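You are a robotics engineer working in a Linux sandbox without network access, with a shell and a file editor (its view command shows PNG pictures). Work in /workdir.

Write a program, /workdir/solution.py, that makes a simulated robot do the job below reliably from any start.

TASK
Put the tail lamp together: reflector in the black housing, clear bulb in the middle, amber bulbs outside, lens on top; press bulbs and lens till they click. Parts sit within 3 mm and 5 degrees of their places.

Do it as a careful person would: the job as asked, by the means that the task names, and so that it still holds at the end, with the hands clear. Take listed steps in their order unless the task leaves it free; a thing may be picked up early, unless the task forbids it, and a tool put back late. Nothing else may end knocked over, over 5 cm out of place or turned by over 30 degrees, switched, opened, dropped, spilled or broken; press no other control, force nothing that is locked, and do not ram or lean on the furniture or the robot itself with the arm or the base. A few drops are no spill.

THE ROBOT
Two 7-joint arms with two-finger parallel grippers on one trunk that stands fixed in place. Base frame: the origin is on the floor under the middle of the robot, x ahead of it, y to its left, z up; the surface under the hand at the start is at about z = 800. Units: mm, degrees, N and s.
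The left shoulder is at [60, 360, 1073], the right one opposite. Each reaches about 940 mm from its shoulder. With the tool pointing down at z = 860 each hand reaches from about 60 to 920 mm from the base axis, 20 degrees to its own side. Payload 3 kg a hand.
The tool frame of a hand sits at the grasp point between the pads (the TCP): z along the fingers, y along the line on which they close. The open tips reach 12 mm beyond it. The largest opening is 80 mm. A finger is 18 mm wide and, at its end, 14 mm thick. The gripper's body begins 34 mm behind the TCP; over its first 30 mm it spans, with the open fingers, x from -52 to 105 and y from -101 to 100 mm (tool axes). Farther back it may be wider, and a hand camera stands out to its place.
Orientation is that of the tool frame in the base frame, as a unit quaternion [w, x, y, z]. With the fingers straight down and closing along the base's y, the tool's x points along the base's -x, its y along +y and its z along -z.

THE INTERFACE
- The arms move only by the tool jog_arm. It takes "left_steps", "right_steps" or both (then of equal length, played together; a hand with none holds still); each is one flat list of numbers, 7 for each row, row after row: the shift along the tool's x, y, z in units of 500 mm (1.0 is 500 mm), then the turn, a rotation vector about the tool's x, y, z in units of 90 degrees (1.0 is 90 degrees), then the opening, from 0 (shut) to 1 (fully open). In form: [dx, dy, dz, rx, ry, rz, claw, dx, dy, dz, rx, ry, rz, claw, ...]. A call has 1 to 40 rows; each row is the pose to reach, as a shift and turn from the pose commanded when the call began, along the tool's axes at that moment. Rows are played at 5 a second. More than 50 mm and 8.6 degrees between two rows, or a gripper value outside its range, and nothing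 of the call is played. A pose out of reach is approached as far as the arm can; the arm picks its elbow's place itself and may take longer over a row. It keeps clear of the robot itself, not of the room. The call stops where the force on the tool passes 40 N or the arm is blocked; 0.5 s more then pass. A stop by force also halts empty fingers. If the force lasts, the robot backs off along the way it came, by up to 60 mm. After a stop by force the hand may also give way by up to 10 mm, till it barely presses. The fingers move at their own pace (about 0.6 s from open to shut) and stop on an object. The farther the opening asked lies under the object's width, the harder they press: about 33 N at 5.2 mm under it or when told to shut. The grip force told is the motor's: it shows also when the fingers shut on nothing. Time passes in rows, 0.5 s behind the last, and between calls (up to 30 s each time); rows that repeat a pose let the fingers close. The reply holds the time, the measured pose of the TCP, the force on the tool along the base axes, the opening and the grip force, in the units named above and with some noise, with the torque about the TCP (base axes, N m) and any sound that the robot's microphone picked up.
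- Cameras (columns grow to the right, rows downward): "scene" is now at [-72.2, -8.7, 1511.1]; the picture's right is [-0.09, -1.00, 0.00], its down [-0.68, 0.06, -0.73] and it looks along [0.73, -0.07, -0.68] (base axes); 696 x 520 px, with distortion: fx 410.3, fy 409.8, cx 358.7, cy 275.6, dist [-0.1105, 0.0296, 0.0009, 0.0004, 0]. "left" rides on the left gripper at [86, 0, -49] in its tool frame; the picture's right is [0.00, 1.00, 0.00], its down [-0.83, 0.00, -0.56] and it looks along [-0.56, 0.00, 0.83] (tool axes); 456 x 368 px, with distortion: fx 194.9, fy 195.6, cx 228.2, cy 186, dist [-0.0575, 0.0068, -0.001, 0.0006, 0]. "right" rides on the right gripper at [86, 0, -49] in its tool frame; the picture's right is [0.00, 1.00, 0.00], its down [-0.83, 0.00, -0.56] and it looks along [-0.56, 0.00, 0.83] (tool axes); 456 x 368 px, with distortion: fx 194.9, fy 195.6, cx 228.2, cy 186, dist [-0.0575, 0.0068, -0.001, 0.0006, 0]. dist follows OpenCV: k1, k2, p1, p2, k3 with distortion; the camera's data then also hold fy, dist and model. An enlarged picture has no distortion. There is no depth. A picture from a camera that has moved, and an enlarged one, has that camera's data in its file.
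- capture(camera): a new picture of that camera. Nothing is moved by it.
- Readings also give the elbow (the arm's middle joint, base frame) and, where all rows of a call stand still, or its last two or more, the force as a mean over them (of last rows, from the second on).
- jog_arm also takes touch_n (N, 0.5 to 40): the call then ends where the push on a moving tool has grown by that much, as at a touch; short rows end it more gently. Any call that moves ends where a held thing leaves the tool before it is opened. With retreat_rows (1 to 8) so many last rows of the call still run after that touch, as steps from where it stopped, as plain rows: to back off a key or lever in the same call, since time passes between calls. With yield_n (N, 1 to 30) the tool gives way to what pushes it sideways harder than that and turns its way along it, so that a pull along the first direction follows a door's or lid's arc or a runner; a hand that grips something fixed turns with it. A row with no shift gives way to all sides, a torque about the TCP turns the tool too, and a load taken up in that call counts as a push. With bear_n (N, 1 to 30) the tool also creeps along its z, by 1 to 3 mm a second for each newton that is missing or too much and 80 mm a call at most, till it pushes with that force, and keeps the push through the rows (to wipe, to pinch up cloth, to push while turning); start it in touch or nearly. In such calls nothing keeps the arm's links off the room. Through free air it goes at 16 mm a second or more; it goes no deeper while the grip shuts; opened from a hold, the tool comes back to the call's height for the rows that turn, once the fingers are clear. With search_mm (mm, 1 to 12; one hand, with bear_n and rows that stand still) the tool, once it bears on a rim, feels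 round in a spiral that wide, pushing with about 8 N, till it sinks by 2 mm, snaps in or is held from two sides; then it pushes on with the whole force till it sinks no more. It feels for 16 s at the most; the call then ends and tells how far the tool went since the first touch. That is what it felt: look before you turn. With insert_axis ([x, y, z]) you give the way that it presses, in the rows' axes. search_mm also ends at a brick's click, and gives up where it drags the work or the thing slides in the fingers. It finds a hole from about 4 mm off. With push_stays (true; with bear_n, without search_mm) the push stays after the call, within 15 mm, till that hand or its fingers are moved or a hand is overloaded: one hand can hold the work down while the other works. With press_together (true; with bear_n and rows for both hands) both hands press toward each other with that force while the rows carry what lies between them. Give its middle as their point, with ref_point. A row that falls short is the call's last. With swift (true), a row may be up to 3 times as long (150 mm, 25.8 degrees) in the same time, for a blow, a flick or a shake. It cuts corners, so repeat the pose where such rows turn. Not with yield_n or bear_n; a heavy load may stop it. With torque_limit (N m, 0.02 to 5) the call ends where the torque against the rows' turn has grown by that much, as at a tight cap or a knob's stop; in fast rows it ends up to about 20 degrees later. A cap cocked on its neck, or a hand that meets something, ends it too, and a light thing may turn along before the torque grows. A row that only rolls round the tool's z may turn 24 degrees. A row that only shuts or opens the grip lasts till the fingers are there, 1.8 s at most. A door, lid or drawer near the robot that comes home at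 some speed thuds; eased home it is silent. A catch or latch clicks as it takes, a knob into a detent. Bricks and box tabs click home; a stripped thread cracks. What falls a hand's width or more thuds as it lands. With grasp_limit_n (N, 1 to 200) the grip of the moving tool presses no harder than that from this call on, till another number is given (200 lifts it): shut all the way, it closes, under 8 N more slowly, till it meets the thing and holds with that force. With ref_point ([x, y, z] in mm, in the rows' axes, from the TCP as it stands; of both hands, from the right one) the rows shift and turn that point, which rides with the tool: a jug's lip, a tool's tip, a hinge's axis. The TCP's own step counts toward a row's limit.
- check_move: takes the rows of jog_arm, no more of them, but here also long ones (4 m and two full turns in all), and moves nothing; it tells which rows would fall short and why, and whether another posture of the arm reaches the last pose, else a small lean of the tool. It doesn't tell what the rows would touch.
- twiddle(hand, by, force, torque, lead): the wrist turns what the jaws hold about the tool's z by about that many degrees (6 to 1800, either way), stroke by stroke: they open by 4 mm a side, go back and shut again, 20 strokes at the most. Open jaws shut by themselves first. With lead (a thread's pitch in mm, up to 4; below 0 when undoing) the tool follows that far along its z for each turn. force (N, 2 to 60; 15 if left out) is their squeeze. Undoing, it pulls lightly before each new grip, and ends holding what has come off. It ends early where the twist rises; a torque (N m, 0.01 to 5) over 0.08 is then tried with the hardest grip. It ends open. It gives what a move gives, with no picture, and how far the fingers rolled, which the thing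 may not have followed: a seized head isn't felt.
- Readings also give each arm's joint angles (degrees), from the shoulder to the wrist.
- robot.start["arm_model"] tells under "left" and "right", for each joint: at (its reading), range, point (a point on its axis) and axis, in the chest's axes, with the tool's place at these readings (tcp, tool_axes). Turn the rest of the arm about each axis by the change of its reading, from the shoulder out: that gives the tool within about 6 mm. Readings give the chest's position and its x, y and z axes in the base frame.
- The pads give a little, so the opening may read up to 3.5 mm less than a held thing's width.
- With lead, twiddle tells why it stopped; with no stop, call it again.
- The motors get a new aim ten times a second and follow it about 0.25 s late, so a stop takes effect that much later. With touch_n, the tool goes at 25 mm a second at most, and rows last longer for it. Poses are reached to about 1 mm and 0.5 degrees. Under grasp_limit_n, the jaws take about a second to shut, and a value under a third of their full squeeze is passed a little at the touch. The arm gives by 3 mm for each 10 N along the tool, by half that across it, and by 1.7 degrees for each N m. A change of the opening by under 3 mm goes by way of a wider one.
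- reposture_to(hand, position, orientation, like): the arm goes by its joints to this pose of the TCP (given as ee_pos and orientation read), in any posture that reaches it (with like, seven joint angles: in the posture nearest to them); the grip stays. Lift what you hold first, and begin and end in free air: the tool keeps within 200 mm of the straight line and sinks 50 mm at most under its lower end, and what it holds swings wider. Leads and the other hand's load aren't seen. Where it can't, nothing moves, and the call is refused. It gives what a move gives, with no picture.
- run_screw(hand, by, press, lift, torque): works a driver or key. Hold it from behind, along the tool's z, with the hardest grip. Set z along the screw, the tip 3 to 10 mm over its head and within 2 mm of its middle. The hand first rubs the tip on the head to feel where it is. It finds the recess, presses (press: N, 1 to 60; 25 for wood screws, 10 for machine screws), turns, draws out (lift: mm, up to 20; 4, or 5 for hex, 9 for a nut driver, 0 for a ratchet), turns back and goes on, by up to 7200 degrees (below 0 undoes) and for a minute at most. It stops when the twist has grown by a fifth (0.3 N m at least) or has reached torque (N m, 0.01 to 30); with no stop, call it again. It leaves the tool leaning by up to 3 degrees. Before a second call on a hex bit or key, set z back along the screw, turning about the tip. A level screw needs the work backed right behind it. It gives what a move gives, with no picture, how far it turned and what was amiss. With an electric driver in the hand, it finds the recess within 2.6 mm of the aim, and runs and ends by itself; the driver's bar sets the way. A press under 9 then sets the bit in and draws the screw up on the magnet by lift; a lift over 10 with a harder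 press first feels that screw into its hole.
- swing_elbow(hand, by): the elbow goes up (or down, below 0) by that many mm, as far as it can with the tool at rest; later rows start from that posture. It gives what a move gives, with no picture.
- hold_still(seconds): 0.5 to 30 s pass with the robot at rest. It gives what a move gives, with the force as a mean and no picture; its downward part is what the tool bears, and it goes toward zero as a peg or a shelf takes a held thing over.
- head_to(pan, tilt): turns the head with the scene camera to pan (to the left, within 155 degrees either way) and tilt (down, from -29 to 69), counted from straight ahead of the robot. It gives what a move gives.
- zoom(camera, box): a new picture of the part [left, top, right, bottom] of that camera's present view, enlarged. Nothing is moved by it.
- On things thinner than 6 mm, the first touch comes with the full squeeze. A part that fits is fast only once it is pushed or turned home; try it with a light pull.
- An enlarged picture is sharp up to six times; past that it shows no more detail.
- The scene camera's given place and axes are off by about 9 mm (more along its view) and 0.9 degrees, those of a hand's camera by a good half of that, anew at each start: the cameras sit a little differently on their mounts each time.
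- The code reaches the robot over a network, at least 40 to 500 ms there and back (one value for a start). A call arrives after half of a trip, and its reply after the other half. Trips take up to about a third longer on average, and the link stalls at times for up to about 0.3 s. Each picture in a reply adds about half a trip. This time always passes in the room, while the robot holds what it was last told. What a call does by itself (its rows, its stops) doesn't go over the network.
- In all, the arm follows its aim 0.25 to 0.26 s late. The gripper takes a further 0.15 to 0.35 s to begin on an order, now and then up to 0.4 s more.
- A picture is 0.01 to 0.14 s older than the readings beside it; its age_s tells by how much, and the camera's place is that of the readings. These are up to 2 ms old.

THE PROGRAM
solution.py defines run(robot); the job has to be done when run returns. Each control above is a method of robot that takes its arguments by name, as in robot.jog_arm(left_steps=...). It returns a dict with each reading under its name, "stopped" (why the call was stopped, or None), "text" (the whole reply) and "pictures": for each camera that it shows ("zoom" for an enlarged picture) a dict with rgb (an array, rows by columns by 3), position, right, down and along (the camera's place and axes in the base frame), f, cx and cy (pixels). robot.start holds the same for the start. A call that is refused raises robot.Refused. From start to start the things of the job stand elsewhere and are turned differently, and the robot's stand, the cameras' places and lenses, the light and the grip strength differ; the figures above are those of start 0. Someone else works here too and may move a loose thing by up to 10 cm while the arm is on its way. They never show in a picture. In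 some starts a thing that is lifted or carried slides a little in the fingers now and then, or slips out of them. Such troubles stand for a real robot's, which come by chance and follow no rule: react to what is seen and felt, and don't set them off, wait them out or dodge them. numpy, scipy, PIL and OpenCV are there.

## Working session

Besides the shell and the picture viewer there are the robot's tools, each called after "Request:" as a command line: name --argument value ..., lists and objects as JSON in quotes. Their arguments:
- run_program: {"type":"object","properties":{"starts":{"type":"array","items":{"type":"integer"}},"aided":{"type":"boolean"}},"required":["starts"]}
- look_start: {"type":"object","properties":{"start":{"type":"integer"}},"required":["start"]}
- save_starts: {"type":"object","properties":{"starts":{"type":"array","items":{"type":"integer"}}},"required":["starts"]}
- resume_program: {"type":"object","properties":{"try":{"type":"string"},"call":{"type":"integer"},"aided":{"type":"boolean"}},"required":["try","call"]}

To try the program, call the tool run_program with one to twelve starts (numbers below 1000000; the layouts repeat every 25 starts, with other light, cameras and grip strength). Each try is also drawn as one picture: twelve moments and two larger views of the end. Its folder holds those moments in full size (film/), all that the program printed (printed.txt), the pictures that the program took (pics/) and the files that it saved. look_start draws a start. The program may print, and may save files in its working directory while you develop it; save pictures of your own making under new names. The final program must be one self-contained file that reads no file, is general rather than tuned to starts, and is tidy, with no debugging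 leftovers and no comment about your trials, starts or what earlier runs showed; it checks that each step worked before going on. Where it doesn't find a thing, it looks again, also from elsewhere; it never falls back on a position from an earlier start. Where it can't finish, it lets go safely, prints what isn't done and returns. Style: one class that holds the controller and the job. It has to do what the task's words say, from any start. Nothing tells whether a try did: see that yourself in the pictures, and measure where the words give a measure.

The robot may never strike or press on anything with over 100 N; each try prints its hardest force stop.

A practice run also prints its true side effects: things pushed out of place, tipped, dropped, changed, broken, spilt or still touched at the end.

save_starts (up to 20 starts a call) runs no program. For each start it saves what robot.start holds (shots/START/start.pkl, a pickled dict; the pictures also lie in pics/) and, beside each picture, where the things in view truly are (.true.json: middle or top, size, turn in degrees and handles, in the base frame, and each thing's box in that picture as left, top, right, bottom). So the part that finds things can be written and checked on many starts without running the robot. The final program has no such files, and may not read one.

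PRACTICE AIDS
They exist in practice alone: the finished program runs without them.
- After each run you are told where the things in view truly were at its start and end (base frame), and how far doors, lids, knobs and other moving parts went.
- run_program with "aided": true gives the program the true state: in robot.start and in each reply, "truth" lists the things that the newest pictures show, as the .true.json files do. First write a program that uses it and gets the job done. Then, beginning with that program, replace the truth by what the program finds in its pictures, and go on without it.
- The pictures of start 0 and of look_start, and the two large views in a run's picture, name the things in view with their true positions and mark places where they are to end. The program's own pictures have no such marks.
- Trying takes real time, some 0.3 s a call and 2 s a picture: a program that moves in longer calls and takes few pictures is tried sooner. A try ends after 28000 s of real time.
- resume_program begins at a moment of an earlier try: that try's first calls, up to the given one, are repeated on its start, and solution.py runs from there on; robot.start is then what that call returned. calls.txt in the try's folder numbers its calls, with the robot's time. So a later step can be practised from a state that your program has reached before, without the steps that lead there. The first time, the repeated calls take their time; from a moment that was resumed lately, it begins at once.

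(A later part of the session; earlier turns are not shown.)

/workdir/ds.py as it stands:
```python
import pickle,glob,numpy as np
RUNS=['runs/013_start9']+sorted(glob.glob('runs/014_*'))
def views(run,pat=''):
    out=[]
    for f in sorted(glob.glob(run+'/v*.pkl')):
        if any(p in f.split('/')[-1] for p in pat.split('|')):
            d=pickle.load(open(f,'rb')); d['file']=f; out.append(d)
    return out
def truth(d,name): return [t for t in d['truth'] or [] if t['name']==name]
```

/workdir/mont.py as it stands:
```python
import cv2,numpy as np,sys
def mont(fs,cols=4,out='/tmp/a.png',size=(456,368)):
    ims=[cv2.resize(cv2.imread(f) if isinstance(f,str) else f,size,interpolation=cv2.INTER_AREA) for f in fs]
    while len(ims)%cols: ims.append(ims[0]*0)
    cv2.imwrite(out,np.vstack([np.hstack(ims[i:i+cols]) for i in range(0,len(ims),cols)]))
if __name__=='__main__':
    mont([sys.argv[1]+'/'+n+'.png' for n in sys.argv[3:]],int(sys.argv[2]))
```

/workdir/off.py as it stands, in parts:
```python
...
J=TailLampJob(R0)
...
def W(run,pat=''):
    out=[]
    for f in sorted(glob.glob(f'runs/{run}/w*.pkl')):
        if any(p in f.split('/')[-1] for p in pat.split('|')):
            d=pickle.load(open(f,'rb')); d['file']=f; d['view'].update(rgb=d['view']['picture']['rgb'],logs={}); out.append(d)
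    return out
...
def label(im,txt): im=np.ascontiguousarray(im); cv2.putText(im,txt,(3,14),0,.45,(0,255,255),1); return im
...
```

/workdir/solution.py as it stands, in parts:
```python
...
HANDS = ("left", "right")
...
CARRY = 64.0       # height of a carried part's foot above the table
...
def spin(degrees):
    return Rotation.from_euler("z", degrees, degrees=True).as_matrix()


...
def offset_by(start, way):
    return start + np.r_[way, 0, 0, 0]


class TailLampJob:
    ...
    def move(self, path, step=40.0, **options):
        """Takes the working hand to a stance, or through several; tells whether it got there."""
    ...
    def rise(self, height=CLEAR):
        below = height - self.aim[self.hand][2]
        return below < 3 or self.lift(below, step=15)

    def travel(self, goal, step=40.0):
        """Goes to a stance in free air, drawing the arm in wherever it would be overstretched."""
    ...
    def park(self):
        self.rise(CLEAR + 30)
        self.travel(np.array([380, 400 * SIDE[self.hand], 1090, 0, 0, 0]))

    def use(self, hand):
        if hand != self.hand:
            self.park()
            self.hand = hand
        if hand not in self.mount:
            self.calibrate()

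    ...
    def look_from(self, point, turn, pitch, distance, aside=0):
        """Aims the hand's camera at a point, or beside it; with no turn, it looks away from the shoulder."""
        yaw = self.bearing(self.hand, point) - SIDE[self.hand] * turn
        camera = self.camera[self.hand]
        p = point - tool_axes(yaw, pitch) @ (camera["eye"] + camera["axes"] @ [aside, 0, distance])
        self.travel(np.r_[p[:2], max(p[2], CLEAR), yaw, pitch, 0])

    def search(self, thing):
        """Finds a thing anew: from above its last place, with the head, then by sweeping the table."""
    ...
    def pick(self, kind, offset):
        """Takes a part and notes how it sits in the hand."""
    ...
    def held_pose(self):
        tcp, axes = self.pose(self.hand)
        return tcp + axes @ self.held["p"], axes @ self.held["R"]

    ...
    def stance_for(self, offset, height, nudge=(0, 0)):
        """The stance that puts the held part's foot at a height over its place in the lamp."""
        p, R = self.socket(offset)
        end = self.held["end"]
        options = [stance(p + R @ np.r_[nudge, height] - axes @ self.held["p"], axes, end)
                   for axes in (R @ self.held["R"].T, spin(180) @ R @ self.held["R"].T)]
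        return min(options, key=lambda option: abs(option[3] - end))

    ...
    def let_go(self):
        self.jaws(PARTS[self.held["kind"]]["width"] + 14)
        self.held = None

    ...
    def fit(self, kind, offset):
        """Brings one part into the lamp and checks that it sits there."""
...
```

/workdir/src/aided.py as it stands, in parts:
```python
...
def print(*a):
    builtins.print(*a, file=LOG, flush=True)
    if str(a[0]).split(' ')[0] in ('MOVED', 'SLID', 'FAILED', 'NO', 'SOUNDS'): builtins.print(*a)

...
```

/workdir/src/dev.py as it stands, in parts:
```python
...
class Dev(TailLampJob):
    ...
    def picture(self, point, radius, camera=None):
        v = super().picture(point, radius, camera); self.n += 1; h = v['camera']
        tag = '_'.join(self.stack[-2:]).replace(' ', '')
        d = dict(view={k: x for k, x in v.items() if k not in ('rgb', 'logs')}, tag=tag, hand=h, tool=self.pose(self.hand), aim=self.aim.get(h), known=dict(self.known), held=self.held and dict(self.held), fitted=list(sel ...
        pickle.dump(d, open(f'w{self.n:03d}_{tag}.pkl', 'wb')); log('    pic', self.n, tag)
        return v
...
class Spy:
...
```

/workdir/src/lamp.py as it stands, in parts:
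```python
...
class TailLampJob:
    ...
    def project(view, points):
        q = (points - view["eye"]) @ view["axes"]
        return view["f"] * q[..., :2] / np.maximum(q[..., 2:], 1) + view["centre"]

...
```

```bash
cd /workdir; for r in runs/0{14,15,16,17,18,19,20,21,22,23,24,25,26}_*; do echo "$(basename $r) $(grep -h '^\[' $r/printed.txt | cut -c1-230)"; done
```

```text
014_start100 
014_start101 
014_start102 
014_start103 
014_start104 
014_start105 
014_start106 
014_start107 
014_start108 
014_start110 
014_start111 
014_start112 
015_start0 ['slid reflector', 'search amber', 'search amber', 'search amber', 'search amber', 'search amber', 'search amber', 'search amber', 'search amber', 'search amber', 'search amber', 'search amber', 'search amber'] t=331 cpu=49 pics=7
016_start0 ['REACH', 'REACH', 'REACH', 'REACH', 'search lamp', 'REACH', 'REACH', 'REACH', 'REACH', 'search lamp', 'REACH', 'REACH', 'REACH', 'REACH', 'search lamp', 'REACH', 'REACH', 'REACH', 'REACH', 'search lamp'] t=274 cpu=75 pics=66
016_start102 ['retry reflector', 'slid reflector', 'REACH', 'REACH', 'REACH', 'REACH', 'search lamp', 'REACH', 'REACH', 'REACH', 'REACH', 'search lamp', 'REACH', 'REACH', 'REACH', 'REACH', 'search lamp', 'REACH', 'REACH', 'REACH', 'REACH', 'se
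016_start105 ['slid reflector', 'slid amber', 'slid lens'] t=352 cpu=56 pics=58
016_start108 [] t=294 cpu=41 pics=61
017_start0 ['search reflector', 'slid reflector', 'slid reflector'] t=323 cpu=71 pics=68
017_start102 ['slid reflector', 'slid lens'] t=314 cpu=67 pics=65
017_start103 ['slid reflector', 'slid lens'] t=294 cpu=66 pics=65
017_start108 ['retry amber'] t=307 cpu=55 pics=64
018_start201 ['retry reflector', 'slid clear', 'slid amber', 'STOP stopped in row 4 (right hand): the held thing left the tool; the commanded pose ', 'search lens', 'search lens'] t=336 cpu=60 pics=70
018_start204 [] t=302 cpu=68 pics=65
018_start206 ['slid lens', 'slid lens'] t=379 cpu=68 pics=65
018_start207 ['retry reflector', 'retry reflector', 'retry reflector', 'slid reflector', 'retry reflector', 'retry reflector'] t=343 cpu=65 pics=74
018_start209 ['retry reflector', 'slid reflector'] t=320 cpu=71 pics=68
018_start210 [] t=268 cpu=55 pics=59
018_start211 ['slid clear'] t=310 cpu=52 pics=59
018_start212 ['STOP stopped in row 1 (right hand): the held thing left the tool; the commanded pose ', 'search reflector', 'STOP stopped in row 1 (right hand): the held thing left the tool; the commanded pose ', 'search reflector', 'retry refl
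018_start213 ['slid reflector', 'retry reflector', 'retry reflector', 'slid reflector', 'retry reflector', 'retry reflector', 'retry reflector', 'slid reflector', 'retry reflector', 'slid reflector', 'retry reflector', 'slid reflector', 'STOP 
018_start214 [] t=32 cpu=15 pics=5
018_start215 ['search reflector'] t=323 cpu=55 pics=61
018_start216 ['slid reflector', 'retry reflector', 'slid reflector', 'slid amber', 'slid amber'] t=345 cpu=71 pics=68
019_start207 [] t=249 cpu=39 pics=60
019_start212 ['STOP stopped in row 7 (right hand): the held thing left the tool; the commanded pose ', 'search reflector', 'retry reflector', 'slid reflector', 'search reflector', 'STOP stopped in row 7 (right hand): the held thing left the to
019_start213 ['slid reflector', 'retry amber'] t=276 cpu=38 pics=65
019_start214 [] t=314 cpu=43 pics=66
020_start205 [] t=307 cpu=49 pics=65
020_start212 ['STOP stopped in row 7 (right hand): the held thing left the tool; the commanded pose ', 'search reflector', 'retry reflector', 'slid reflector', 'slid lens'] t=406 cpu=44 pics=71
020_start217 [] t=270 cpu=40 pics=63
020_start218 ['retry reflector', 'slid reflector', 'search reflector', 'search lens', 'slid lens'] t=317 cpu=48 pics=76
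020_start219 ['slid amber', 'search lens', 'STOP stopped in row 7 (right hand): the held thing left the tool; the commanded pose ', 'search lens'] t=386 cpu=81 pics=78
020_start220 ['slid amber', 'STOP stopped in row 7 (right hand): the held thing left the tool; the commanded pose ', 'search lens'] t=364 cpu=50 pics=70
020_start221 ['slid clear'] t=329 cpu=46 pics=71
020_start222 ['retry reflector', 'slid reflector'] t=282 cpu=41 pics=66
020_start223 ['retry reflector', 'slid reflector'] t=352 cpu=47 pics=74
020_start224 ['slid reflector', 'retry reflector', 'slid reflector', 'search reflector', 'retry reflector', 'search reflector', 'slid reflector', 'retry reflector', 'slid reflector'] t=500 cpu=108 pics=88
021_start218 [] t=83 cpu=23 pics=26
021_start224 ['slid reflector'] t=91 cpu=27 pics=23
022_start218 ['retry reflector', 'slid reflector', 'retry reflector', 'retry reflector', 'retry reflector', 'retry reflector', 'retry reflector', 'retry reflector', 'retry reflector', 'retry reflector', 'retry reflector', 'retry reflector', 'r
022_start222 ['retry reflector', 'retry reflector', 'retry reflector', 'retry reflector', 'retry reflector', 'retry reflector', 'retry reflector', 'retry reflector', 'retry reflector', 'retry reflector', 'retry reflector', 'retry reflector', '
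022_start223 ['retry reflector', 'retry reflector', 'retry reflector', 'REACH', 'retry reflector', 'retry reflector', 'retry reflector', 'retry reflector', 'retry reflector', 'retry reflector', 'slid reflector', 'retry reflector', 'retry refle
022_start224 ['retry reflector', 'retry reflector', 'retry reflector', 'slid reflector', 'retry reflector', 'slid reflector', 'STOP stopped in row 7 (right hand): the held thing left the tool; the commanded pose ', 'thud', 'retry reflector', '
023_start218 ['retry reflector', 'slid reflector', 'retry reflector', 'slid reflector', 'retry reflector', 'retry reflector', 'retry reflector', 'retry reflector', 'retry reflector', 'slid reflector', 'retry reflector', 'slid reflector', 'retr
023_start221 ['slid reflector', 'retry reflector', 'slid reflector', 'retry reflector', 'slid reflector', 'STOP stopped in row 6 (right hand): the held thing left the tool; the commanded pose ', 'retry reflector', 'slid reflector', 'slid refle
023_start222 ['retry reflector', 'retry reflector', 'retry reflector', 'retry reflector', 'retry reflector', 'retry reflector', 'retry reflector', 'retry reflector', 'retry reflector', 'retry reflector', 'retry reflector', 'slid reflector', 'r
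024_start212 ['STOP stopped in row 8 (right hand): the held thing left the tool; the commanded pose ', 'search reflector', 'STOP stopped in row 5 (right hand): the held thing left the tool; the commanded pose ', 'search reflector', 'slid clear
024_start218 [] t=256 cpu=42 pics=63
024_start223 [] t=327 cpu=48 pics=71
024_start224 ['slid reflector', 'slid amber'] t=277 cpu=43 pics=63
025_start217 ['feel reflector', 'retry reflector', 'feel reflector', 'search reflector', 'feel reflector', 'retry reflector', 'feel reflector'] t=383 cpu=51 pics=76
025_start222 ['feel reflector', 'feel lens'] t=288 cpu=44 pics=65
025_start223 ['feel reflector', 'slid lens', 'feel lens'] t=335 cpu=46 pics=71
026_start214 ['STOP stopped in row 7 (right hand): the held thing left the tool; the commanded pose ', 'search reflector', 'DROP reflector [-7. 17.  0.]', 'search reflector', 'DROP lens [ 0. 17.  0.]', 'search lens', 'search lens'] t=964 cpu=5
026_start218 ['DROP reflector [-111. -116.   40.]', 'search reflector', 'DROP reflector [ 1. 37.  0.]', 'search reflector', 'slid reflector', 'search reflector', 'DROP lens [-11.  11.   0.]', 'search lens', 'search lens', 'search lens', 'searc
026_start221 ['DROP reflector [-129.  -19.   40.]', 'search reflector', 'DROP reflector [-8. -4.  0.]', 'search reflector', 'slid reflector', 'STOP stopped in row 15 (right hand): the held thing left the tool; the commanded pose', 'search ambe
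026_start222 ['DROP reflector [-127.   11.   40.]', 'search reflector', 'DROP reflector [-1. 25.  0.]', 'search reflector', 'DROP lens [-17.  25.   0.]', 'search lens', 'search lens', 'DROP lens [ 7. 13.  0.]', 'search lens'] t=928 cpu=579 pic
```

```bash
cd /workdir; grep -n -i -B12 -A14 "left the tool\|leaves the tool\|thud\|slipped" runs/026_start221/log.txt | cut -c1-220 | head -90
```

```text
591-    pic 76 pick:amber_approach:amber
592-      match amber (8, 8, 0) (0.63 [770.6  108.42 809.55] yaw90.1) tilt0.0 []
593-      match amber (2, 2, 0) (0.64 [770.6  108.42 809.55] yaw92.4) tilt0.0 []
594-< approach True
595-    763.2 r {'grasp_limit_n': 15} [764.7, 106.7, 848.2] F [-0.2, 0.4, 1.2] M [0.02, 0.0, -0.01] op 19.0 12.6 q47 67.3 -148.3   
596-    pic 77 fit:amber_pick:amber
597-      match amber (8, 8, 0) (0.64 [770.78 107.76 809.55] yaw92.4) tilt0.0 []
598-      match amber (2, 2, 0) (0.64 [770.78 107.76 809.55] yaw91.2) tilt0.0 []
599-   held [-14.22   0.73  36.45] yaw91.2 195.59505206285505
600-> lower_in (-50)
601-> sight_lamp (-50)
602-    765.2 r  [765.6, 107.1, 898.6] F [-0.8, -0.7, -0.1] M [0.01, 0.02, 0.0] op 19.0 12.8 q47 68.9 -149.2   
603:    769.1 r  [698.2, -216.1, 904.5] F [0.2, -0.2, -0.6] M [-0.04, -0.03, 0.0] op 5.2 0.0 q47 124.2 -184.6 stopped in row 15 (right hand): the held thing left the tool; the commanded pose is now the measured one  
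604-< lower_in False
605-    770.3 r  [698.3, -216.2, 904.6] F [0.7, -0.1, -0.6] M [0.01, 0.0, 0.0] op 34.1 0.2 q47 124.2 -184.6   
606-> sits_in_lamp (amber -50)
607-    771.8 r  [713.4, -211.7, 875.7] F [0.3, 0.0, 0.9] M [0.0, 0.02, -0.02] op 34.1 0.0 q47 120.0 -183.3   
608-    pic 78 fit:amber_sits_in_lamp:amber
609-      match reflector (10, 10, 0) (0.65 [ 711.69 -159.26  807.55] yaw99.1) tilt0.0 []
610-      match reflector (6, 6, 0) (0.65 [ 711.66 -159.29  807.55] yaw99.1) tilt0.0 []
611-    pic 79 fit:amber_sits_in_lamp:amber
612-      match amber (3, 3, 3) (0.21 [ 721.38 -208.12  812.18] yaw99.1) tilt0.0 []
613-< sits_in_lamp True
614-> press_home (amber -50)
615-    774.9 r  [713.4, -211.7, 875.7] F [0.1, 0.4, -0.6] M [0.0, -0.02, -0.01] op 0.1 20.0 q47 120.0 -183.3   
616-    776.2 r {'touch_n': 4} [710.9, -212.3, 865.3] F [-0.2, 0.5, 0.1] M [-0.01, 0.01, -0.03] op 0.1 19.4 q47 120.2 -183.0   
617-    777.2 r {'touch_n': 4} [710.1, -212.5, 865.2] F [-0.4, 0.0, -0.4] M [0.01, 0.01, 0.04] op 0.1 19.9 q47 120.5 -182.9   
```

```bash
cd /workdir; cat > t21.py <<'E'
from off import *
ims=[]
for r in range(230,236):
    L=W(f'029_start{r}','dropclear')
    for d in L:
        v=d['view']; t=[x for x in d['truth'] if 'clear' in x['name']]
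        if not t: continue
        t=t[0]; print(r,t)
        u=J.project(v,np.array(t['centre'],float)).astype(int); x,y=np.clip(u-50,0,[356,268])
        ims.append(label(cv2.resize(v['rgb'][y:y+100,x:x+100,::-1],(300,300),interpolation=cv2.INTER_CUBIC),f'{r} tilt {t["tilt"]}'))
mont(ims,4,size=(300,300),out='/tmp/a.png')
E
python t21.py | cut -c1-260; cat runs/029_*/printed.txt | cut -c1-200
```

```text
230 {'name': 'clear bulb', 'centre': [756.0, -143.0, 826.0], 'size': [20.0, 20.0, 41.0], 'yaw': -123.0, 'tilt': 52, 'foot_top_z': [802.0, 850.0]}
230 {'name': 'clear bulb', 'centre': [756.0, -143.0, 826.0], 'size': [20.0, 20.0, 41.0], 'yaw': -123.0, 'tilt': 52, 'foot_top_z': [802.0, 850.0]}
231 {'name': 'clear bulb', 'centre': [753.0, -89.0, 827.0], 'size': [20.0, 20.0, 41.0], 'yaw': -60.0, 'tilt': 90, 'foot_top_z': [816.0, 838.0]}
231 {'name': 'clear bulb', 'centre': [753.0, -89.0, 827.0], 'size': [20.0, 20.0, 41.0], 'yaw': -60.0, 'tilt': 90, 'foot_top_z': [816.0, 838.0]}
232 {'name': 'clear bulb', 'centre': [764.0, -62.0, 820.0], 'size': [20.0, 20.0, 41.0], 'yaw': -61.0, 'tilt': 0, 'foot_top_z': [800.0, 841.0]}
232 {'name': 'clear bulb', 'centre': [764.0, -62.0, 820.0], 'size': [20.0, 20.0, 41.0], 'yaw': -61.0, 'tilt': 0, 'foot_top_z': [800.0, 841.0]}
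233 {'name': 'clear bulb', 'centre': [732.0, 45.0, 830.0], 'size': [20.0, 20.0, 41.0], 'yaw': -39.0, 'tilt': 0, 'foot_top_z': [810.0, 851.0]}
233 {'name': 'clear bulb', 'centre': [732.0, 45.0, 830.0], 'size': [20.0, 20.0, 41.0], 'yaw': -39.0, 'tilt': 0, 'foot_top_z': [810.0, 851.0]}
234 {'name': 'clear bulb', 'centre': [785.0, -1.0, 821.0], 'size': [20.0, 20.0, 41.0], 'yaw': -116.0, 'tilt': 0, 'foot_top_z': [800.0, 841.0]}
234 {'name': 'clear bulb', 'centre': [785.0, -1.0, 821.0], 'size': [20.0, 20.0, 41.0], 'yaw': -116.0, 'tilt': 0, 'foot_top_z': [800.0, 841.0]}
235 {'name': 'clear bulb', 'centre': [715.0, -86.0, 818.0], 'size': [20.0, 20.0, 41.0], 'yaw': 2.0, 'tilt': 90, 'foot_top_z': [805.0, 831.0]}
235 {'name': 'clear bulb', 'centre': [715.0, -86.0, 818.0], 'size': [20.0, 20.0, 41.0], 'yaw': 2.0, 'tilt': 90, 'foot_top_z': [805.0, 831.0]}
clear [ 765. -142.  800.] [([756.0, -143.0, 826.0], 52)]
amber [ 750. -211.  800.] [([751.0, -231.0, 818.0], 90), ([783.0, 9.0, 830.0], 0)]
amber [ 675. -591.  801.] [([751.0, -231.0, 818.0], 90), ([675.0, -590.0, 820.0], 0)]
clear [770. -87. 800.] [([753.0, -89.0, 827.0], 90)]
amber [768.  -4. 800.] [([858.0, -14.0, 810.0], 90), ([775.0, 130.0, 830.0], 0)]
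amber [ 686. -383.  800.] [([858.0, -14.0, 810.0], 90), ([686.0, -383.0, 821.0], 0)]
clear [764. -63. 800.] [([764.0, -62.0, 820.0], 0)]
amber [736. -99. 800.] [([736.0, -99.0, 828.0], 0), ([774.0, 99.0, 830.0], 0)]
amber [ 623. -364.  799.] [([736.0, -99.0, 828.0], 0), ([622.0, -362.0, 821.0], 0)]
clear [734.  45. 800.] [([732.0, 45.0, 830.0], 0)]
amber [735. -35. 800.] [([776.0, -66.0, 810.0], 90), ([666.0, 99.0, 830.0], 0)]
amber [ 779. -495.  794.] [([776.0, -66.0, 810.0], 90), ([10465.0, -279.0, -59980.0], 0)]
clear [784.  -1. 800.] [([785.0, -1.0, 821.0], 0)]
amber [798. -90. 800.] [([799.0, -51.0, 827.0], 90), ([818.0, 142.0, 830.0], 0)]
amber [811.  20. 801.] [([799.0, -51.0, 827.0], 90), ([809.0, 21.0, 821.0], 0)]
clear [714. -73. 800.] [([715.0, -86.0, 818.0], 90)]
amber [681.  13. 800.] [([682.0, 14.0, 821.0], 0), ([642.0, 139.0, 830.0], 0)]
amber [ 665. -352.  801.] [([682.0, 14.0, 821.0], 0), ([667.0, -352.0, 821.0], 0)]
```

View /tmp/a.png

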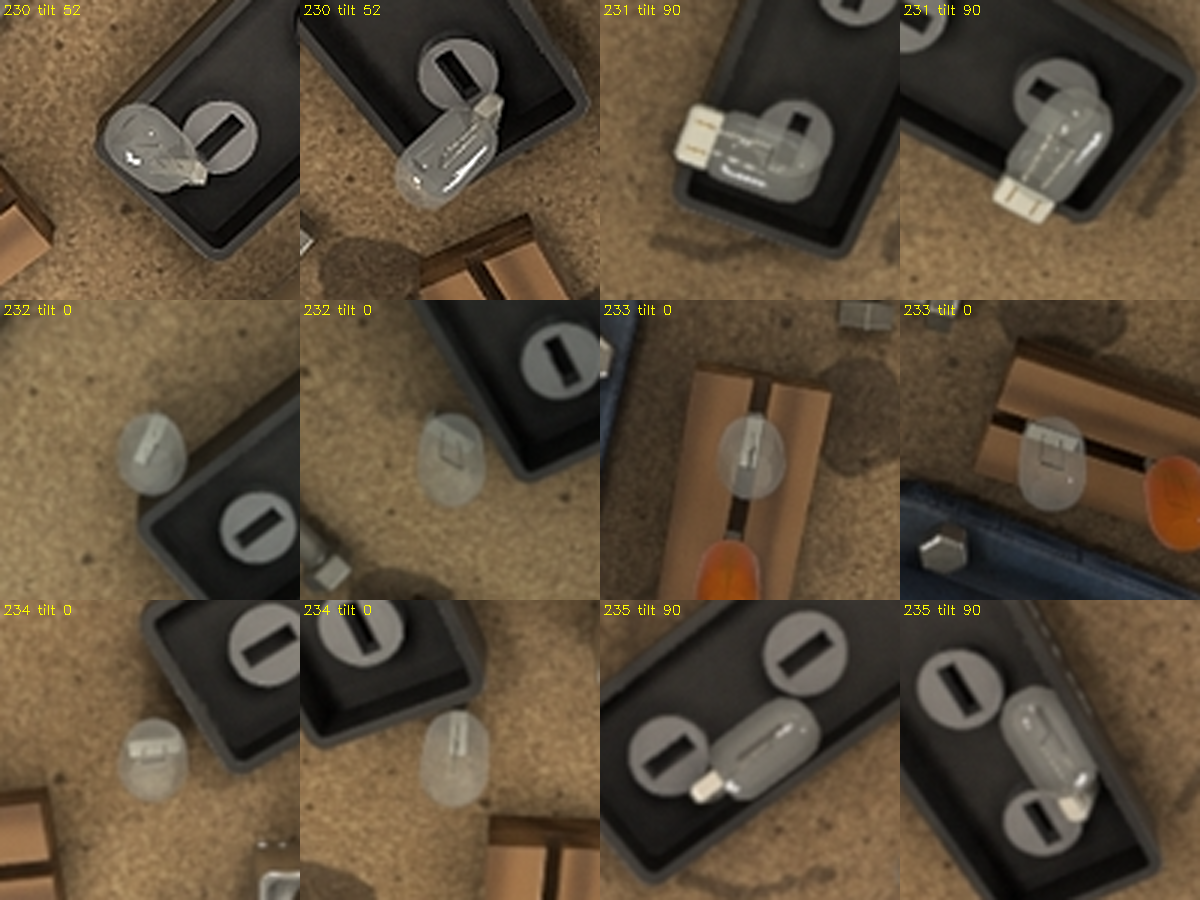

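```bash
cd /workdir; cat > src/exp8.py <<'E'

def run(robot):
    job = Dev(Spy(robot)); job.stack.append('x')
    rng = np.random.default_rng(int(abs(sum(robot.start['right_ee_pos'])) * 10))
    for job.hand in HANDS: job.park()
    for thing in ("lamp", "reflector", "amber", "clear", "lens"): job.search(thing)
    job.use('right')
    job.fit('reflector', 0)
    phases = rng.permutation(['travel', 'travel', 'hover', 'entry'])
    for n, (kind, offset) in enumerate((('clear', 0), ('amber', -50), ('amber', 50))):
        try: job.pick(kind, offset)
        except RuntimeError as e: print(e); break
        if n == 0:
            a, row = job.known['amber']; d = row[:, 0] * np.sign(row[:, 0] @ (a - job.known['clear'][0])); ROW = (a + 44 * d, row)
        over = job.stance_for(offset, CARRY); over = offset_by(over, 15 * spin(over[3])[:, 0])
        if phases[n] == 'travel':
            job.rise(over[2]); f = rng.uniform(0.1, 0.9); start = job.aim[job.hand]
            job.move(start + f * (over - start) * 0.8, step=25)
            job.claw[job.hand] = 0.45; job.move(start + min(1.0, f + 0.4) * (over - start), step=25)
        else:
            job.travel(over, step=25)
            if phases[n] == 'entry': job.move(job.stance_for(offset, CARRY)); job.move(job.stance_for(offset, rng.uniform(27, 55), rng.normal(0, 1.5, 2)), step=10)
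        p = job.held_pose()[0]; p[2] = 800; job.let_go(); job.rise()
        job.stack.append('drop' + kind)
        for turn in (130, 50):
            job.look_from(p, turn, -turn / 6, 260); job.picture(p, 170)
        job.stack.pop()
        L, LR = job.known['lamp']
        print(kind, phases[n], ((p - L) @ LR)[:2].round(), [(((np.array(t['centre']) - L * [1, 1, 0]) @ LR).round().tolist(), t['tilt']) for t in job.robot.truth if kind in t['name']])
        if n == 1: job.known['amber'] = ROW
    job.park()
E
cat src/lamp_v4.py src/dev.py src/exp8.py > solution.py; python -m py_compile solution.py
```

```text
(no output)
```

Request:
run_program --starts '[240,241,242,243,244,245,247,249]' --aided true

```text
start 240: the program ran to its end; ended at 165 s after 109 calls; force stops 0; side effects: none; picture: runs/031_start240/film.png
truly, at the start (base frame, mm): tail lamp housing middle [776.0, -228.0, 812.0], turned 88.0 degrees; lamp reflector middle [685.0, -68.0, 813.0], turned -100.0 degrees; amber bulb middle [775.0, -13.0, 830.0], turned -96.0 degrees; clear bulb middle [771.0, -57.0, 830.0], turned -96.0 degrees; amber bulb middle [780.0, 30.0, 830.0], turned -96.0 degrees; tail lamp lens middle [648.0, -263.0, 815.0], turned -82.0 degrees; bulb block middle [775.0, -13.0, 809.0], turned -96.0 degrees
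truly, at the end (base frame, mm): tail lamp housing middle [775.0, -228.0, 812.0], turned 88.0 degrees; lamp reflector middle [776.0, -228.0, 821.0], turned -93.0 degrees; amber bulb middle [782.0, -284.0, 830.0], turned -149.0 degrees; clear bulb middle [776.0, -191.0, 826.0], turned -90.0 degrees; amber bulb middle [774.0, -164.0, 831.0], turned -80.0 degrees; tail lamp lens middle [648.0, -263.0, 815.0], turned -82.0 degrees
truly, parts that move: battery pack latch turns from 0 (shut) to 14 (open) degrees: -0 at the start, -0 to -0 on the way, -0 at the end; spark plug tester button slides from 0 (shut) to 3 (open) mm: -0 at the start, -0 to -0 on the way, -0 at the end; vice jaw slides from 0 (shut) to 60 (open) mm: 36 at the start, 36 to 36 on the way, 36 at the end; vice handle turns from 0 (shut) to 5400 (open) degrees: 3240 at the start, 3240 to 3240 on the way, 3240 at the end; contact arm of the spark plug tester turns from 0 (shut) to 108 (open) degrees: 108 at the start, 108 to 108 on the way, 108 at the end
clear travel [ 8. 15.] [([38.0, -1.0, 826.0], 90)]
amber entry [-48.   1.] [([-55.0, -10.0, 830.0], 56), ([259.0, 5.0, 830.0], 0)]
amber hover [51. 15.] [([-55.0, -10.0, 830.0], 56), ([65.0, 3.0, 831.0], 118)]

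start 241: the program ran to its end; ended at 210 s after 131 calls; force stops 0; side effects: none; picture: runs/031_start241/film.png
truly, at the start (base frame, mm): tail lamp housing middle [734.0, -81.0, 812.0], turned -90.0 degrees; lamp reflector middle [607.0, -13.0, 813.0], turned -173.0 degrees; amber bulb middle [782.0, 102.0, 830.0], turned -75.0 degrees; clear bulb middle [793.0, 60.0, 830.0], turned -75.0 degrees; amber bulb middle [771.0, 145.0, 830.0], turned -75.0 degrees; tail lamp lens middle [635.0, -200.0, 815.0], turned 78.0 degrees; used spark plug middle [840.0, -201.0, 810.0], turned -102.0 degrees; new spark plug middle [840.0, -253.0, 810.0], turned -82.0 degrees; bulb block middle [782.0, 102.0, 809.0], turned -75.0 degrees; long engine bolt middle [839.0, -60.0, 808.0], turned -80.0 degrees; blue rag middle [866.0, -342.0, 803.0], its own corners [[794.0, -286.0, 803.0], [814.0, -414.0, 803.0], [940.0, -398.0, 805.0], [921.0, -270.0, 804.0]], 100% lying open; battery pack latch middle [844.0, -450.0, 831.0], turned to -0.0 degrees (shut 0.0, open 14.0); wire brush middle [930.0, -150.0, 820.0], turned -87.0 degrees
truly, at the end (base frame, mm): tail lamp housing middle [734.0, -81.0, 812.0], turned -90.0 degrees; lamp reflector middle [734.0, -81.0, 821.0], turned -89.0 degrees; amber bulb middle [760.0, 28.0, 821.0], turned -80.0 degrees; clear bulb middle [804.0, 33.0, 810.0], turned 108.0 degrees; amber bulb middle [734.0, -23.0, 830.0], turned -88.0 degrees; tail lamp lens middle [635.0, -200.0, 815.0], turned 78.0 degrees
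truly, parts that move: battery pack latch turns from 0 (shut) to 14 (open) degrees: -0 at the start, -0 to -0 on the way, -0 at the end; spark plug tester button slides from 0 (shut) to 3 (open) mm: -0 at the start, -0 to -0 on the way, -0 at the end; vice jaw slides from 0 (shut) to 60 (open) mm: 36 at the start, 36 to 36 on the way, 36 at the end; vice handle turns from 0 (shut) to 5400 (open) degrees: 3240 at the start, 3240 to 3240 on the way, 3240 at the end; contact arm of the spark plug tester turns from 0 (shut) to 108 (open) degrees: 108 at the start, 108 to 108 on the way, 108 at the end
clear travel [35. -1.] [([113.0, -71.0, 810.0], 90)]
amber travel [22. -5.] [([108.0, -27.0, 821.0], 0), ([225.0, -39.0, 830.0], 0)]
amber entry [48.  1.] [([111.0, -27.0, 821.0], 0), ([60.0, -1.0, 830.0], 38)]

start 242: the program ran to its end; ended at 206 s after 118 calls; force stops 0; side effects: none; picture: runs/031_start242/film.png
truly, at the start (base frame, mm): tail lamp housing middle [732.0, -266.0, 812.0], turned -107.0 degrees; lamp reflector middle [603.0, -90.0, 813.0], turned -84.0 degrees; amber bulb middle [764.0, -56.0, 830.0], turned -79.0 degrees; clear bulb middle [773.0, -99.0, 830.0], turned -79.0 degrees; amber bulb middle [756.0, -13.0, 830.0], turned -79.0 degrees; tail lamp lens middle [575.0, -269.0, 815.0], turned 91.0 degrees; bulb block middle [764.0, -56.0, 809.0], turned -79.0 degrees; used spark plug middle [840.0, -351.0, 810.0], turned -102.0 degrees; new spark plug middle [840.0, -403.0, 810.0], turned -82.0 degrees; long engine bolt middle [839.0, -210.0, 808.0], turned -80.0 degrees; blue rag middle [866.0, -492.0, 803.0], its own corners [[794.0, -436.0, 803.0], [814.0, -564.0, 803.0], [940.0, -548.0, 805.0], [921.0,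 -420.0, 804.0]], 100% lying open
truly, at the end (base frame, mm): tail lamp housing middle [732.0, -266.0, 812.0], turned -107.0 degrees; lamp reflector middle [732.0, -266.0, 821.0], turned -107.0 degrees; amber bulb middle [727.0, -314.0, 832.0], turned -103.0 degrees; clear bulb middle [743.0, -231.0, 826.0], turned 75.0 degrees; amber bulb middle [726.0, -265.0, 827.0], turned 132.0 degrees; tail lamp lens middle [575.0, -269.0, 815.0], turned 91.0 degrees
truly, parts that move: spark plug tester button slides from 0 (shut) to 3 (open) mm: -0 at the start, -0 to -0 on the way, -0 at the end; vice jaw slides from 0 (shut) to 60 (open) mm: 36 at the start, 36 to 36 on the way, 36 at the end; vice handle turns from 0 (shut) to 5400 (open) degrees: 3240 at the start, 3240 to 3240 on the way, 3240 at the end; contact arm of the spark plug tester turns from 0 (shut) to 108 (open) degrees: 108 at the start, 108 to 108 on the way, 108 at the end
clear travel [-2. 15.] [([49.0, 0.0, 827.0], 91)]
amber hover [-50.  14.] [([-49.0, -8.0, 832.0], 28), ([248.0, 50.0, 830.0], 0)]
amber entry [51.  0.] [([-49.0, -9.0, 832.0], 29), ([-2.0, 6.0, 827.0], 89)]

start 243: the program ran to its end; ended at 183 s after 119 calls; force stops 0; side effects: none; picture: runs/031_start243/film.png
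truly, at the start (base frame, mm): tail lamp housing middle [732.0, -165.0, 812.0], turned -84.0 degrees; lamp reflector middle [628.0, 35.0, 813.0], turned -86.0 degrees; amber bulb middle [710.0, 68.0, 830.0], turned -92.0 degrees; clear bulb middle [709.0, 24.0, 830.0], turned -92.0 degrees; amber bulb middle [711.0, 112.0, 830.0], turned -92.0 degrees; tail lamp lens middle [614.0, -250.0, 815.0], turned -71.0 degrees; bulb block middle [710.0, 68.0, 809.0], turned -92.0 degrees
truly, at the end (base frame, mm): tail lamp housing middle [733.0, -165.0, 812.0], turned -84.0 degrees; lamp reflector middle [734.0, -165.0, 821.0], turned -84.0 degrees; amber bulb middle [739.0, -222.0, 830.0], turned -87.0 degrees; clear bulb middle [731.0, -104.0, 829.0], turned -76.0 degrees; amber bulb middle [724.0, -129.0, 829.0], turned -77.0 degrees; tail lamp lens middle [614.0, -250.0, 815.0], turned -71.0 degrees
truly, parts that move: battery pack latch turns from 0 (shut) to 14 (open) degrees: -0 at the start, -0 to -0 on the way, -0 at the end; spark plug tester button slides from 0 (shut) to 3 (open) mm: -0 at the start, -0 to -0 on the way, -0 at the end; vice jaw slides from 0 (shut) to 60 (open) mm: 36 at the start, 36 to 36 on the way, 36 at the end; vice handle turns from 0 (shut) to 5400 (open) degrees: 3240 at the start, 3240 to 3240 on the way, 3240 at the end; contact arm of the spark plug tester turns from 0 (shut) to 108 (open) degrees: 108 at the start, 108 to 108 on the way, 108 at the end
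clear travel [ 0. 16.] [([58.0, -2.0, 828.0], 82)]
amber entry [-48.   2.] [([-57.0, -1.0, 830.0], 41), ([278.0, -6.0, 830.0], 0)]
amber hover [50. 15.] [([-57.0, -1.0, 830.0], 42), ([37.0, 5.0, 829.0], 44)]

start 244: the program ran to its end; ended at 190 s after 131 calls; force stops 0; side effects: none; picture: runs/031_start244/film.png
truly, at the start (base frame, mm): tail lamp housing middle [754.0, -105.0, 812.0], turned -102.0 degrees; lamp reflector middle [644.0, 70.0, 813.0], turned -76.0 degrees; amber bulb middle [752.0, 77.0, 830.0], turned -104.0 degrees; clear bulb middle [741.0, 34.0, 830.0], turned -104.0 degrees; amber bulb middle [763.0, 119.0, 830.0], turned -104.0 degrees; tail lamp lens middle [642.0, -114.0, 815.0], turned -86.0 degrees; new spark plug middle [890.0, -253.0, 810.0], turned -82.0 degrees; used spark plug middle [890.0, -201.0, 810.0], turned -102.0 degrees; battery pack latch middle [895.0, -450.0, 831.0], turned to -0.0 degrees (shut 0.0, open 14.0); blue rag middle [916.0, -342.0, 803.0], its own corners [[844.0, -286.0, 803.0], [864.0, -414.0, 803.0], [990.0, -398.0, 805.0], [971.0, -270.0, 804.0]], 100% lying open; bulb block middle [752.0, 77.0, 809.0], turned -104.0 degrees
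truly, at the end (base frame, mm): tail lamp housing middle [756.0, -106.0, 812.0], turned -102.0 degrees; lamp reflector middle [756.0, -106.0, 821.0], turned -102.0 degrees; amber bulb middle [721.0, -8.0, 810.0], turned 37.0 degrees; clear bulb middle [615.0, 25.0, 810.0], turned 173.0 degrees; amber bulb middle [777.0, -60.0, 827.0], turned 165.0 degrees; tail lamp lens middle [642.0, -114.0, 815.0], turned -86.0 degrees
truly, parts that move: battery pack latch turns from 0 (shut) to 14 (open) degrees: -0 at the start, -0 to -0 on the way, -0 at the end; spark plug tester button slides from 0 (shut) to 3 (open) mm: -0 at the start, -0 to -0 on the way, -0 at the end; vice jaw slides from 0 (shut) to 60 (open) mm: 36 at the start, 36 to 36 on the way, 36 at the end; vice handle turns from 0 (shut) to 5400 (open) degrees: 3240 at the start, 3240 to 3240 on the way, 3240 at the end; contact arm of the spark plug tester turns from 0 (shut) to 108 (open) degrees: 108 at the start, 108 to 108 on the way, 108 at the end
clear travel [27. 21.] [([105.0, 91.0, 810.0], 90)]
amber travel [27. 25.] [([91.0, 53.0, 810.0], 90), ([223.0, 37.0, 830.0], 0)]
amber hover [51. 15.] [([88.0, 56.0, 810.0], 90), ([49.0, -10.0, 827.0], 92)]

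start 245: the program ran to its end; ended at 172 s after 113 calls; force stops 0; side effects: none; picture: runs/031_start245/film.png
truly, at the start (base frame, mm): tail lamp housing middle [737.0, -247.0, 812.0], turned -85.0 degrees; lamp reflector middle [600.0, -83.0, 813.0], turned -91.0 degrees; amber bulb middle [724.0, -76.0, 830.0], turned -105.0 degrees; clear bulb middle [713.0, -118.0, 830.0], turned -105.0 degrees; amber bulb middle [735.0, -33.0, 830.0], turned -105.0 degrees; tail lamp lens middle [639.0, -270.0, 815.0], turned -97.0 degrees; bulb block middle [724.0, -76.0, 809.0], turned -105.0 degrees; new spark plug middle [840.0, -403.0, 810.0], turned -82.0 degrees; used spark plug middle [840.0, -351.0, 810.0], turned -102.0 degrees; battery pack latch middle [844.0, -600.0, 831.0], turned to -0.0 degrees (shut 0.0, open 14.0); blue rag middle [866.0, -492.0, 803.0], its own corners [[794.0, -436.0, 803.0], [814.0, -564.0, 803.0], [940.0, -548.0, 805.0], [921.0, -420.0, 804.0]], 100% lying open; long engine bolt middle [839.0, -210.0, 808.0], turned -80.0 degrees; vice jaw middle [950.0, 44.0, 868.0], slid to 36.0 (shut 0.0, open 60.0)
truly, at the end (base frame, mm): tail lamp housing middle [737.0, -247.0, 812.0], turned -85.0 degrees; lamp reflector middle [737.0, -247.0, 821.0], turned -85.0 degrees; amber bulb middle [740.0, -289.0, 830.0], turned -82.0 degrees; clear bulb middle [777.0, -214.0, 810.0], turned -175.0 degrees; amber bulb middle [735.0, -210.0, 827.0], turned 93.0 degrees; tail lamp lens middle [639.0, -270.0, 815.0], turned -97.0 degrees
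truly, parts that move: battery pack latch turns from 0 (shut) to 14 (open) degrees: -0 at the start, -0 to -0 on the way, -0 at the end; vice jaw slides from 0 (shut) to 60 (open) mm: 36 at the start, 36 to 36 on the way, 36 at the end; spark plug tester button slides from 0 (shut) to 3 (open) mm: -0 at the start, -0 to -0 on the way, -0 at the end; contact arm of the spark plug tester turns from 0 (shut) to 108 (open) degrees: 108 at the start, 108 to 108 on the way, 108 at the end; vice handle turns from 0 (shut) to 5400 (open) degrees: 3240 at the start, 3240 to 3240 on the way, 3240 at the end
clear travel [-1. 15.] [([30.0, -44.0, 810.0], 90)]
amber entry [-51.  -2.] [([-42.0, -1.0, 830.0], 38), ([214.0, -16.0, 830.0], 0)]
amber hover [50. 15.] [([-42.0, -1.0, 830.0], 38), ([37.0, -2.0, 827.0], 103)]

start 247: the program ran to its end; ended at 183 s after 111 calls; force stops 0; side effects: none; picture: runs/031_start247/film.png
truly, at the start (base frame, mm): tail lamp housing middle [722.0, -177.0, 812.0], turned -78.0 degrees; lamp reflector middle [596.0, 24.0, 813.0], turned -103.0 degrees; amber bulb middle [714.0, 33.0, 830.0], turned -108.0 degrees; clear bulb middle [701.0, -8.0, 830.0], turned -108.0 degrees; amber bulb middle [728.0, 75.0, 830.0], turned -108.0 degrees; tail lamp lens middle [606.0, -170.0, 815.0], turned -103.0 degrees; bulb block middle [714.0, 33.0, 809.0], turned -108.0 degrees; battery pack latch middle [844.0, -500.0, 831.0], turned to -0.0 degrees (shut 0.0, open 14.0); new spark plug middle [840.0, -303.0, 810.0], turned -82.0 degrees; blue rag middle [866.0, -392.0, 803.0], its own corners [[794.0, -336.0, 803.0], [814.0, -464.0, 803.0], [940.0, -448.0, 805.0], [921.0, -320.0, 804.0]], 100% lying open; used spark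 plug middle [840.0, -251.0, 810.0], turned -102.0 degrees; battery pack middle [900.0, -500.0, 822.0], turned -90.0 degrees
truly, at the end (base frame, mm): tail lamp housing middle [722.0, -177.0, 812.0], turned -78.0 degrees; lamp reflector middle [722.0, -177.0, 821.0], turned -77.0 degrees; amber bulb middle [733.0, -230.0, 827.0], turned -97.0 degrees; clear bulb middle [709.0, -120.0, 827.0], turned -55.0 degrees; amber bulb middle [759.0, -159.0, 810.0], turned -160.0 degrees; tail lamp lens middle [606.0, -170.0, 815.0], turned -103.0 degrees
truly, parts that move: battery pack latch turns from 0 (shut) to 14 (open) degrees: -0 at the start, -0 to -0 on the way, -0 at the end; spark plug tester button slides from 0 (shut) to 3 (open) mm: -0 at the start, -0 to -0 on the way, -0 at the end; vice jaw slides from 0 (shut) to 60 (open) mm: 36 at the start, 36 to 36 on the way, 36 at the end; vice handle turns from 0 (shut) to 5400 (open) degrees: 3240 at the start, 3240 to 3240 on the way, 3240 at the end; contact arm of the spark plug tester turns from 0 (shut) to 108 (open) degrees: 108 at the start, 108 to 108 on the way, 108 at the end
clear travel [-1. 15.] [([58.0, -1.0, 827.0], 92)]
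amber hover [-50.  14.] [([-54.0, -1.0, 827.0], 91), ([245.0, -61.0, 830.0], 0)]
amber entry [50.  2.] [([-54.0, -1.0, 827.0], 91), ([10.0, -42.0, 810.0], 90)]

start 249: the program ran to its end; ended at 164 s after 113 calls; force stops 0; side effects: none; picture: runs/031_start249/film.png
truly, at the start (base frame, mm): tail lamp housing middle [657.0, -117.0, 812.0], turned -96.0 degrees; lamp reflector middle [538.0, 17.0, 813.0], turned -123.0 degrees; amber bulb middle [657.0, 56.0, 830.0], turned -96.0 degrees; clear bulb middle [652.0, 12.0, 830.0], turned -96.0 degrees; amber bulb middle [662.0, 99.0, 830.0], turned -96.0 degrees; tail lamp lens middle [571.0, -302.0, 815.0], turned 103.0 degrees; bulb block middle [657.0, 56.0, 809.0], turned -96.0 degrees; vice jaw middle [850.0, 144.0, 868.0], slid to 36.0 (shut 0.0, open 60.0); vice handle middle [850.0, 153.0, 852.0], turned to 3240.0 degrees (shut 0.0, open 5400.0); used spark plug middle [740.0, -251.0, 810.0], turned -102.0 degrees; new spark plug middle [740.0, -303.0, 810.0], turned -82.0 degrees
truly, at the end (base frame, mm): tail lamp housing middle [656.0, -116.0, 812.0], turned -96.0 degrees; lamp reflector middle [656.0, -116.0, 821.0], turned -96.0 degrees; amber bulb middle [673.0, -67.0, 827.0], turned 168.0 degrees; clear bulb middle [658.0, -109.0, 827.0], turned -65.0 degrees; amber bulb middle [658.0, 22.0, 838.0], turned -81.0 degrees; tail lamp lens middle [571.0, -302.0, 815.0], turned 103.0 degrees
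truly, parts that move: vice jaw slides from 0 (shut) to 60 (open) mm: 36 at the start, 36 to 36 on the way, 36 at the end; vice handle turns from 0 (shut) to 5400 (open) degrees: 3240 at the start, 3240 to 3240 on the way, 3240 at the end; battery pack latch turns from 0 (shut) to 14 (open) degrees: -0 at the start, -0 to -0 on the way, -0 at the end; spark plug tester button slides from 0 (shut) to 3 (open) mm: -0 at the start, -0 to -0 on the way, -0 at the end; contact arm of the spark plug tester turns from 0 (shut) to 108 (open) degrees: 108 at the start, 108 to 108 on the way, 108 at the end
clear hover [-1. 17.] [([6.0, -2.0, 827.0], 92)]
amber travel [-14.  17.] [([50.0, -12.0, 827.0], 91), ([214.0, 16.0, 830.0], 0)]
amber travel [95. 14.] [([50.0, -12.0, 827.0], 91), ([137.0, 12.0, 838.0], 0)]
```

```bash
cd /workdir; cat > t21.py <<'E'
from off import *
ims=[]
for r in (240,241,242,243,244,245,247,249):
    L=W(f'031_start{r}','drop')
    for d in (L[0],L[-2],L[-1]):
        v=d['view']; t=[x for x in d['truth'] if 'housing' in x['name']][0]
        u=J.project(v,np.array(t['centre'],float)).astype(int); x,y=np.clip(u-100,0,[256,168])
        ims.append(label(cv2.resize(v['rgb'][y:y+200,x:x+200,::-1],(300,300),interpolation=cv2.INTER_CUBIC),f'{r}'))
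mont(ims,6,size=(300,300),out='/tmp/a.png')
E
python t21.py
```

```text
(no output)
```

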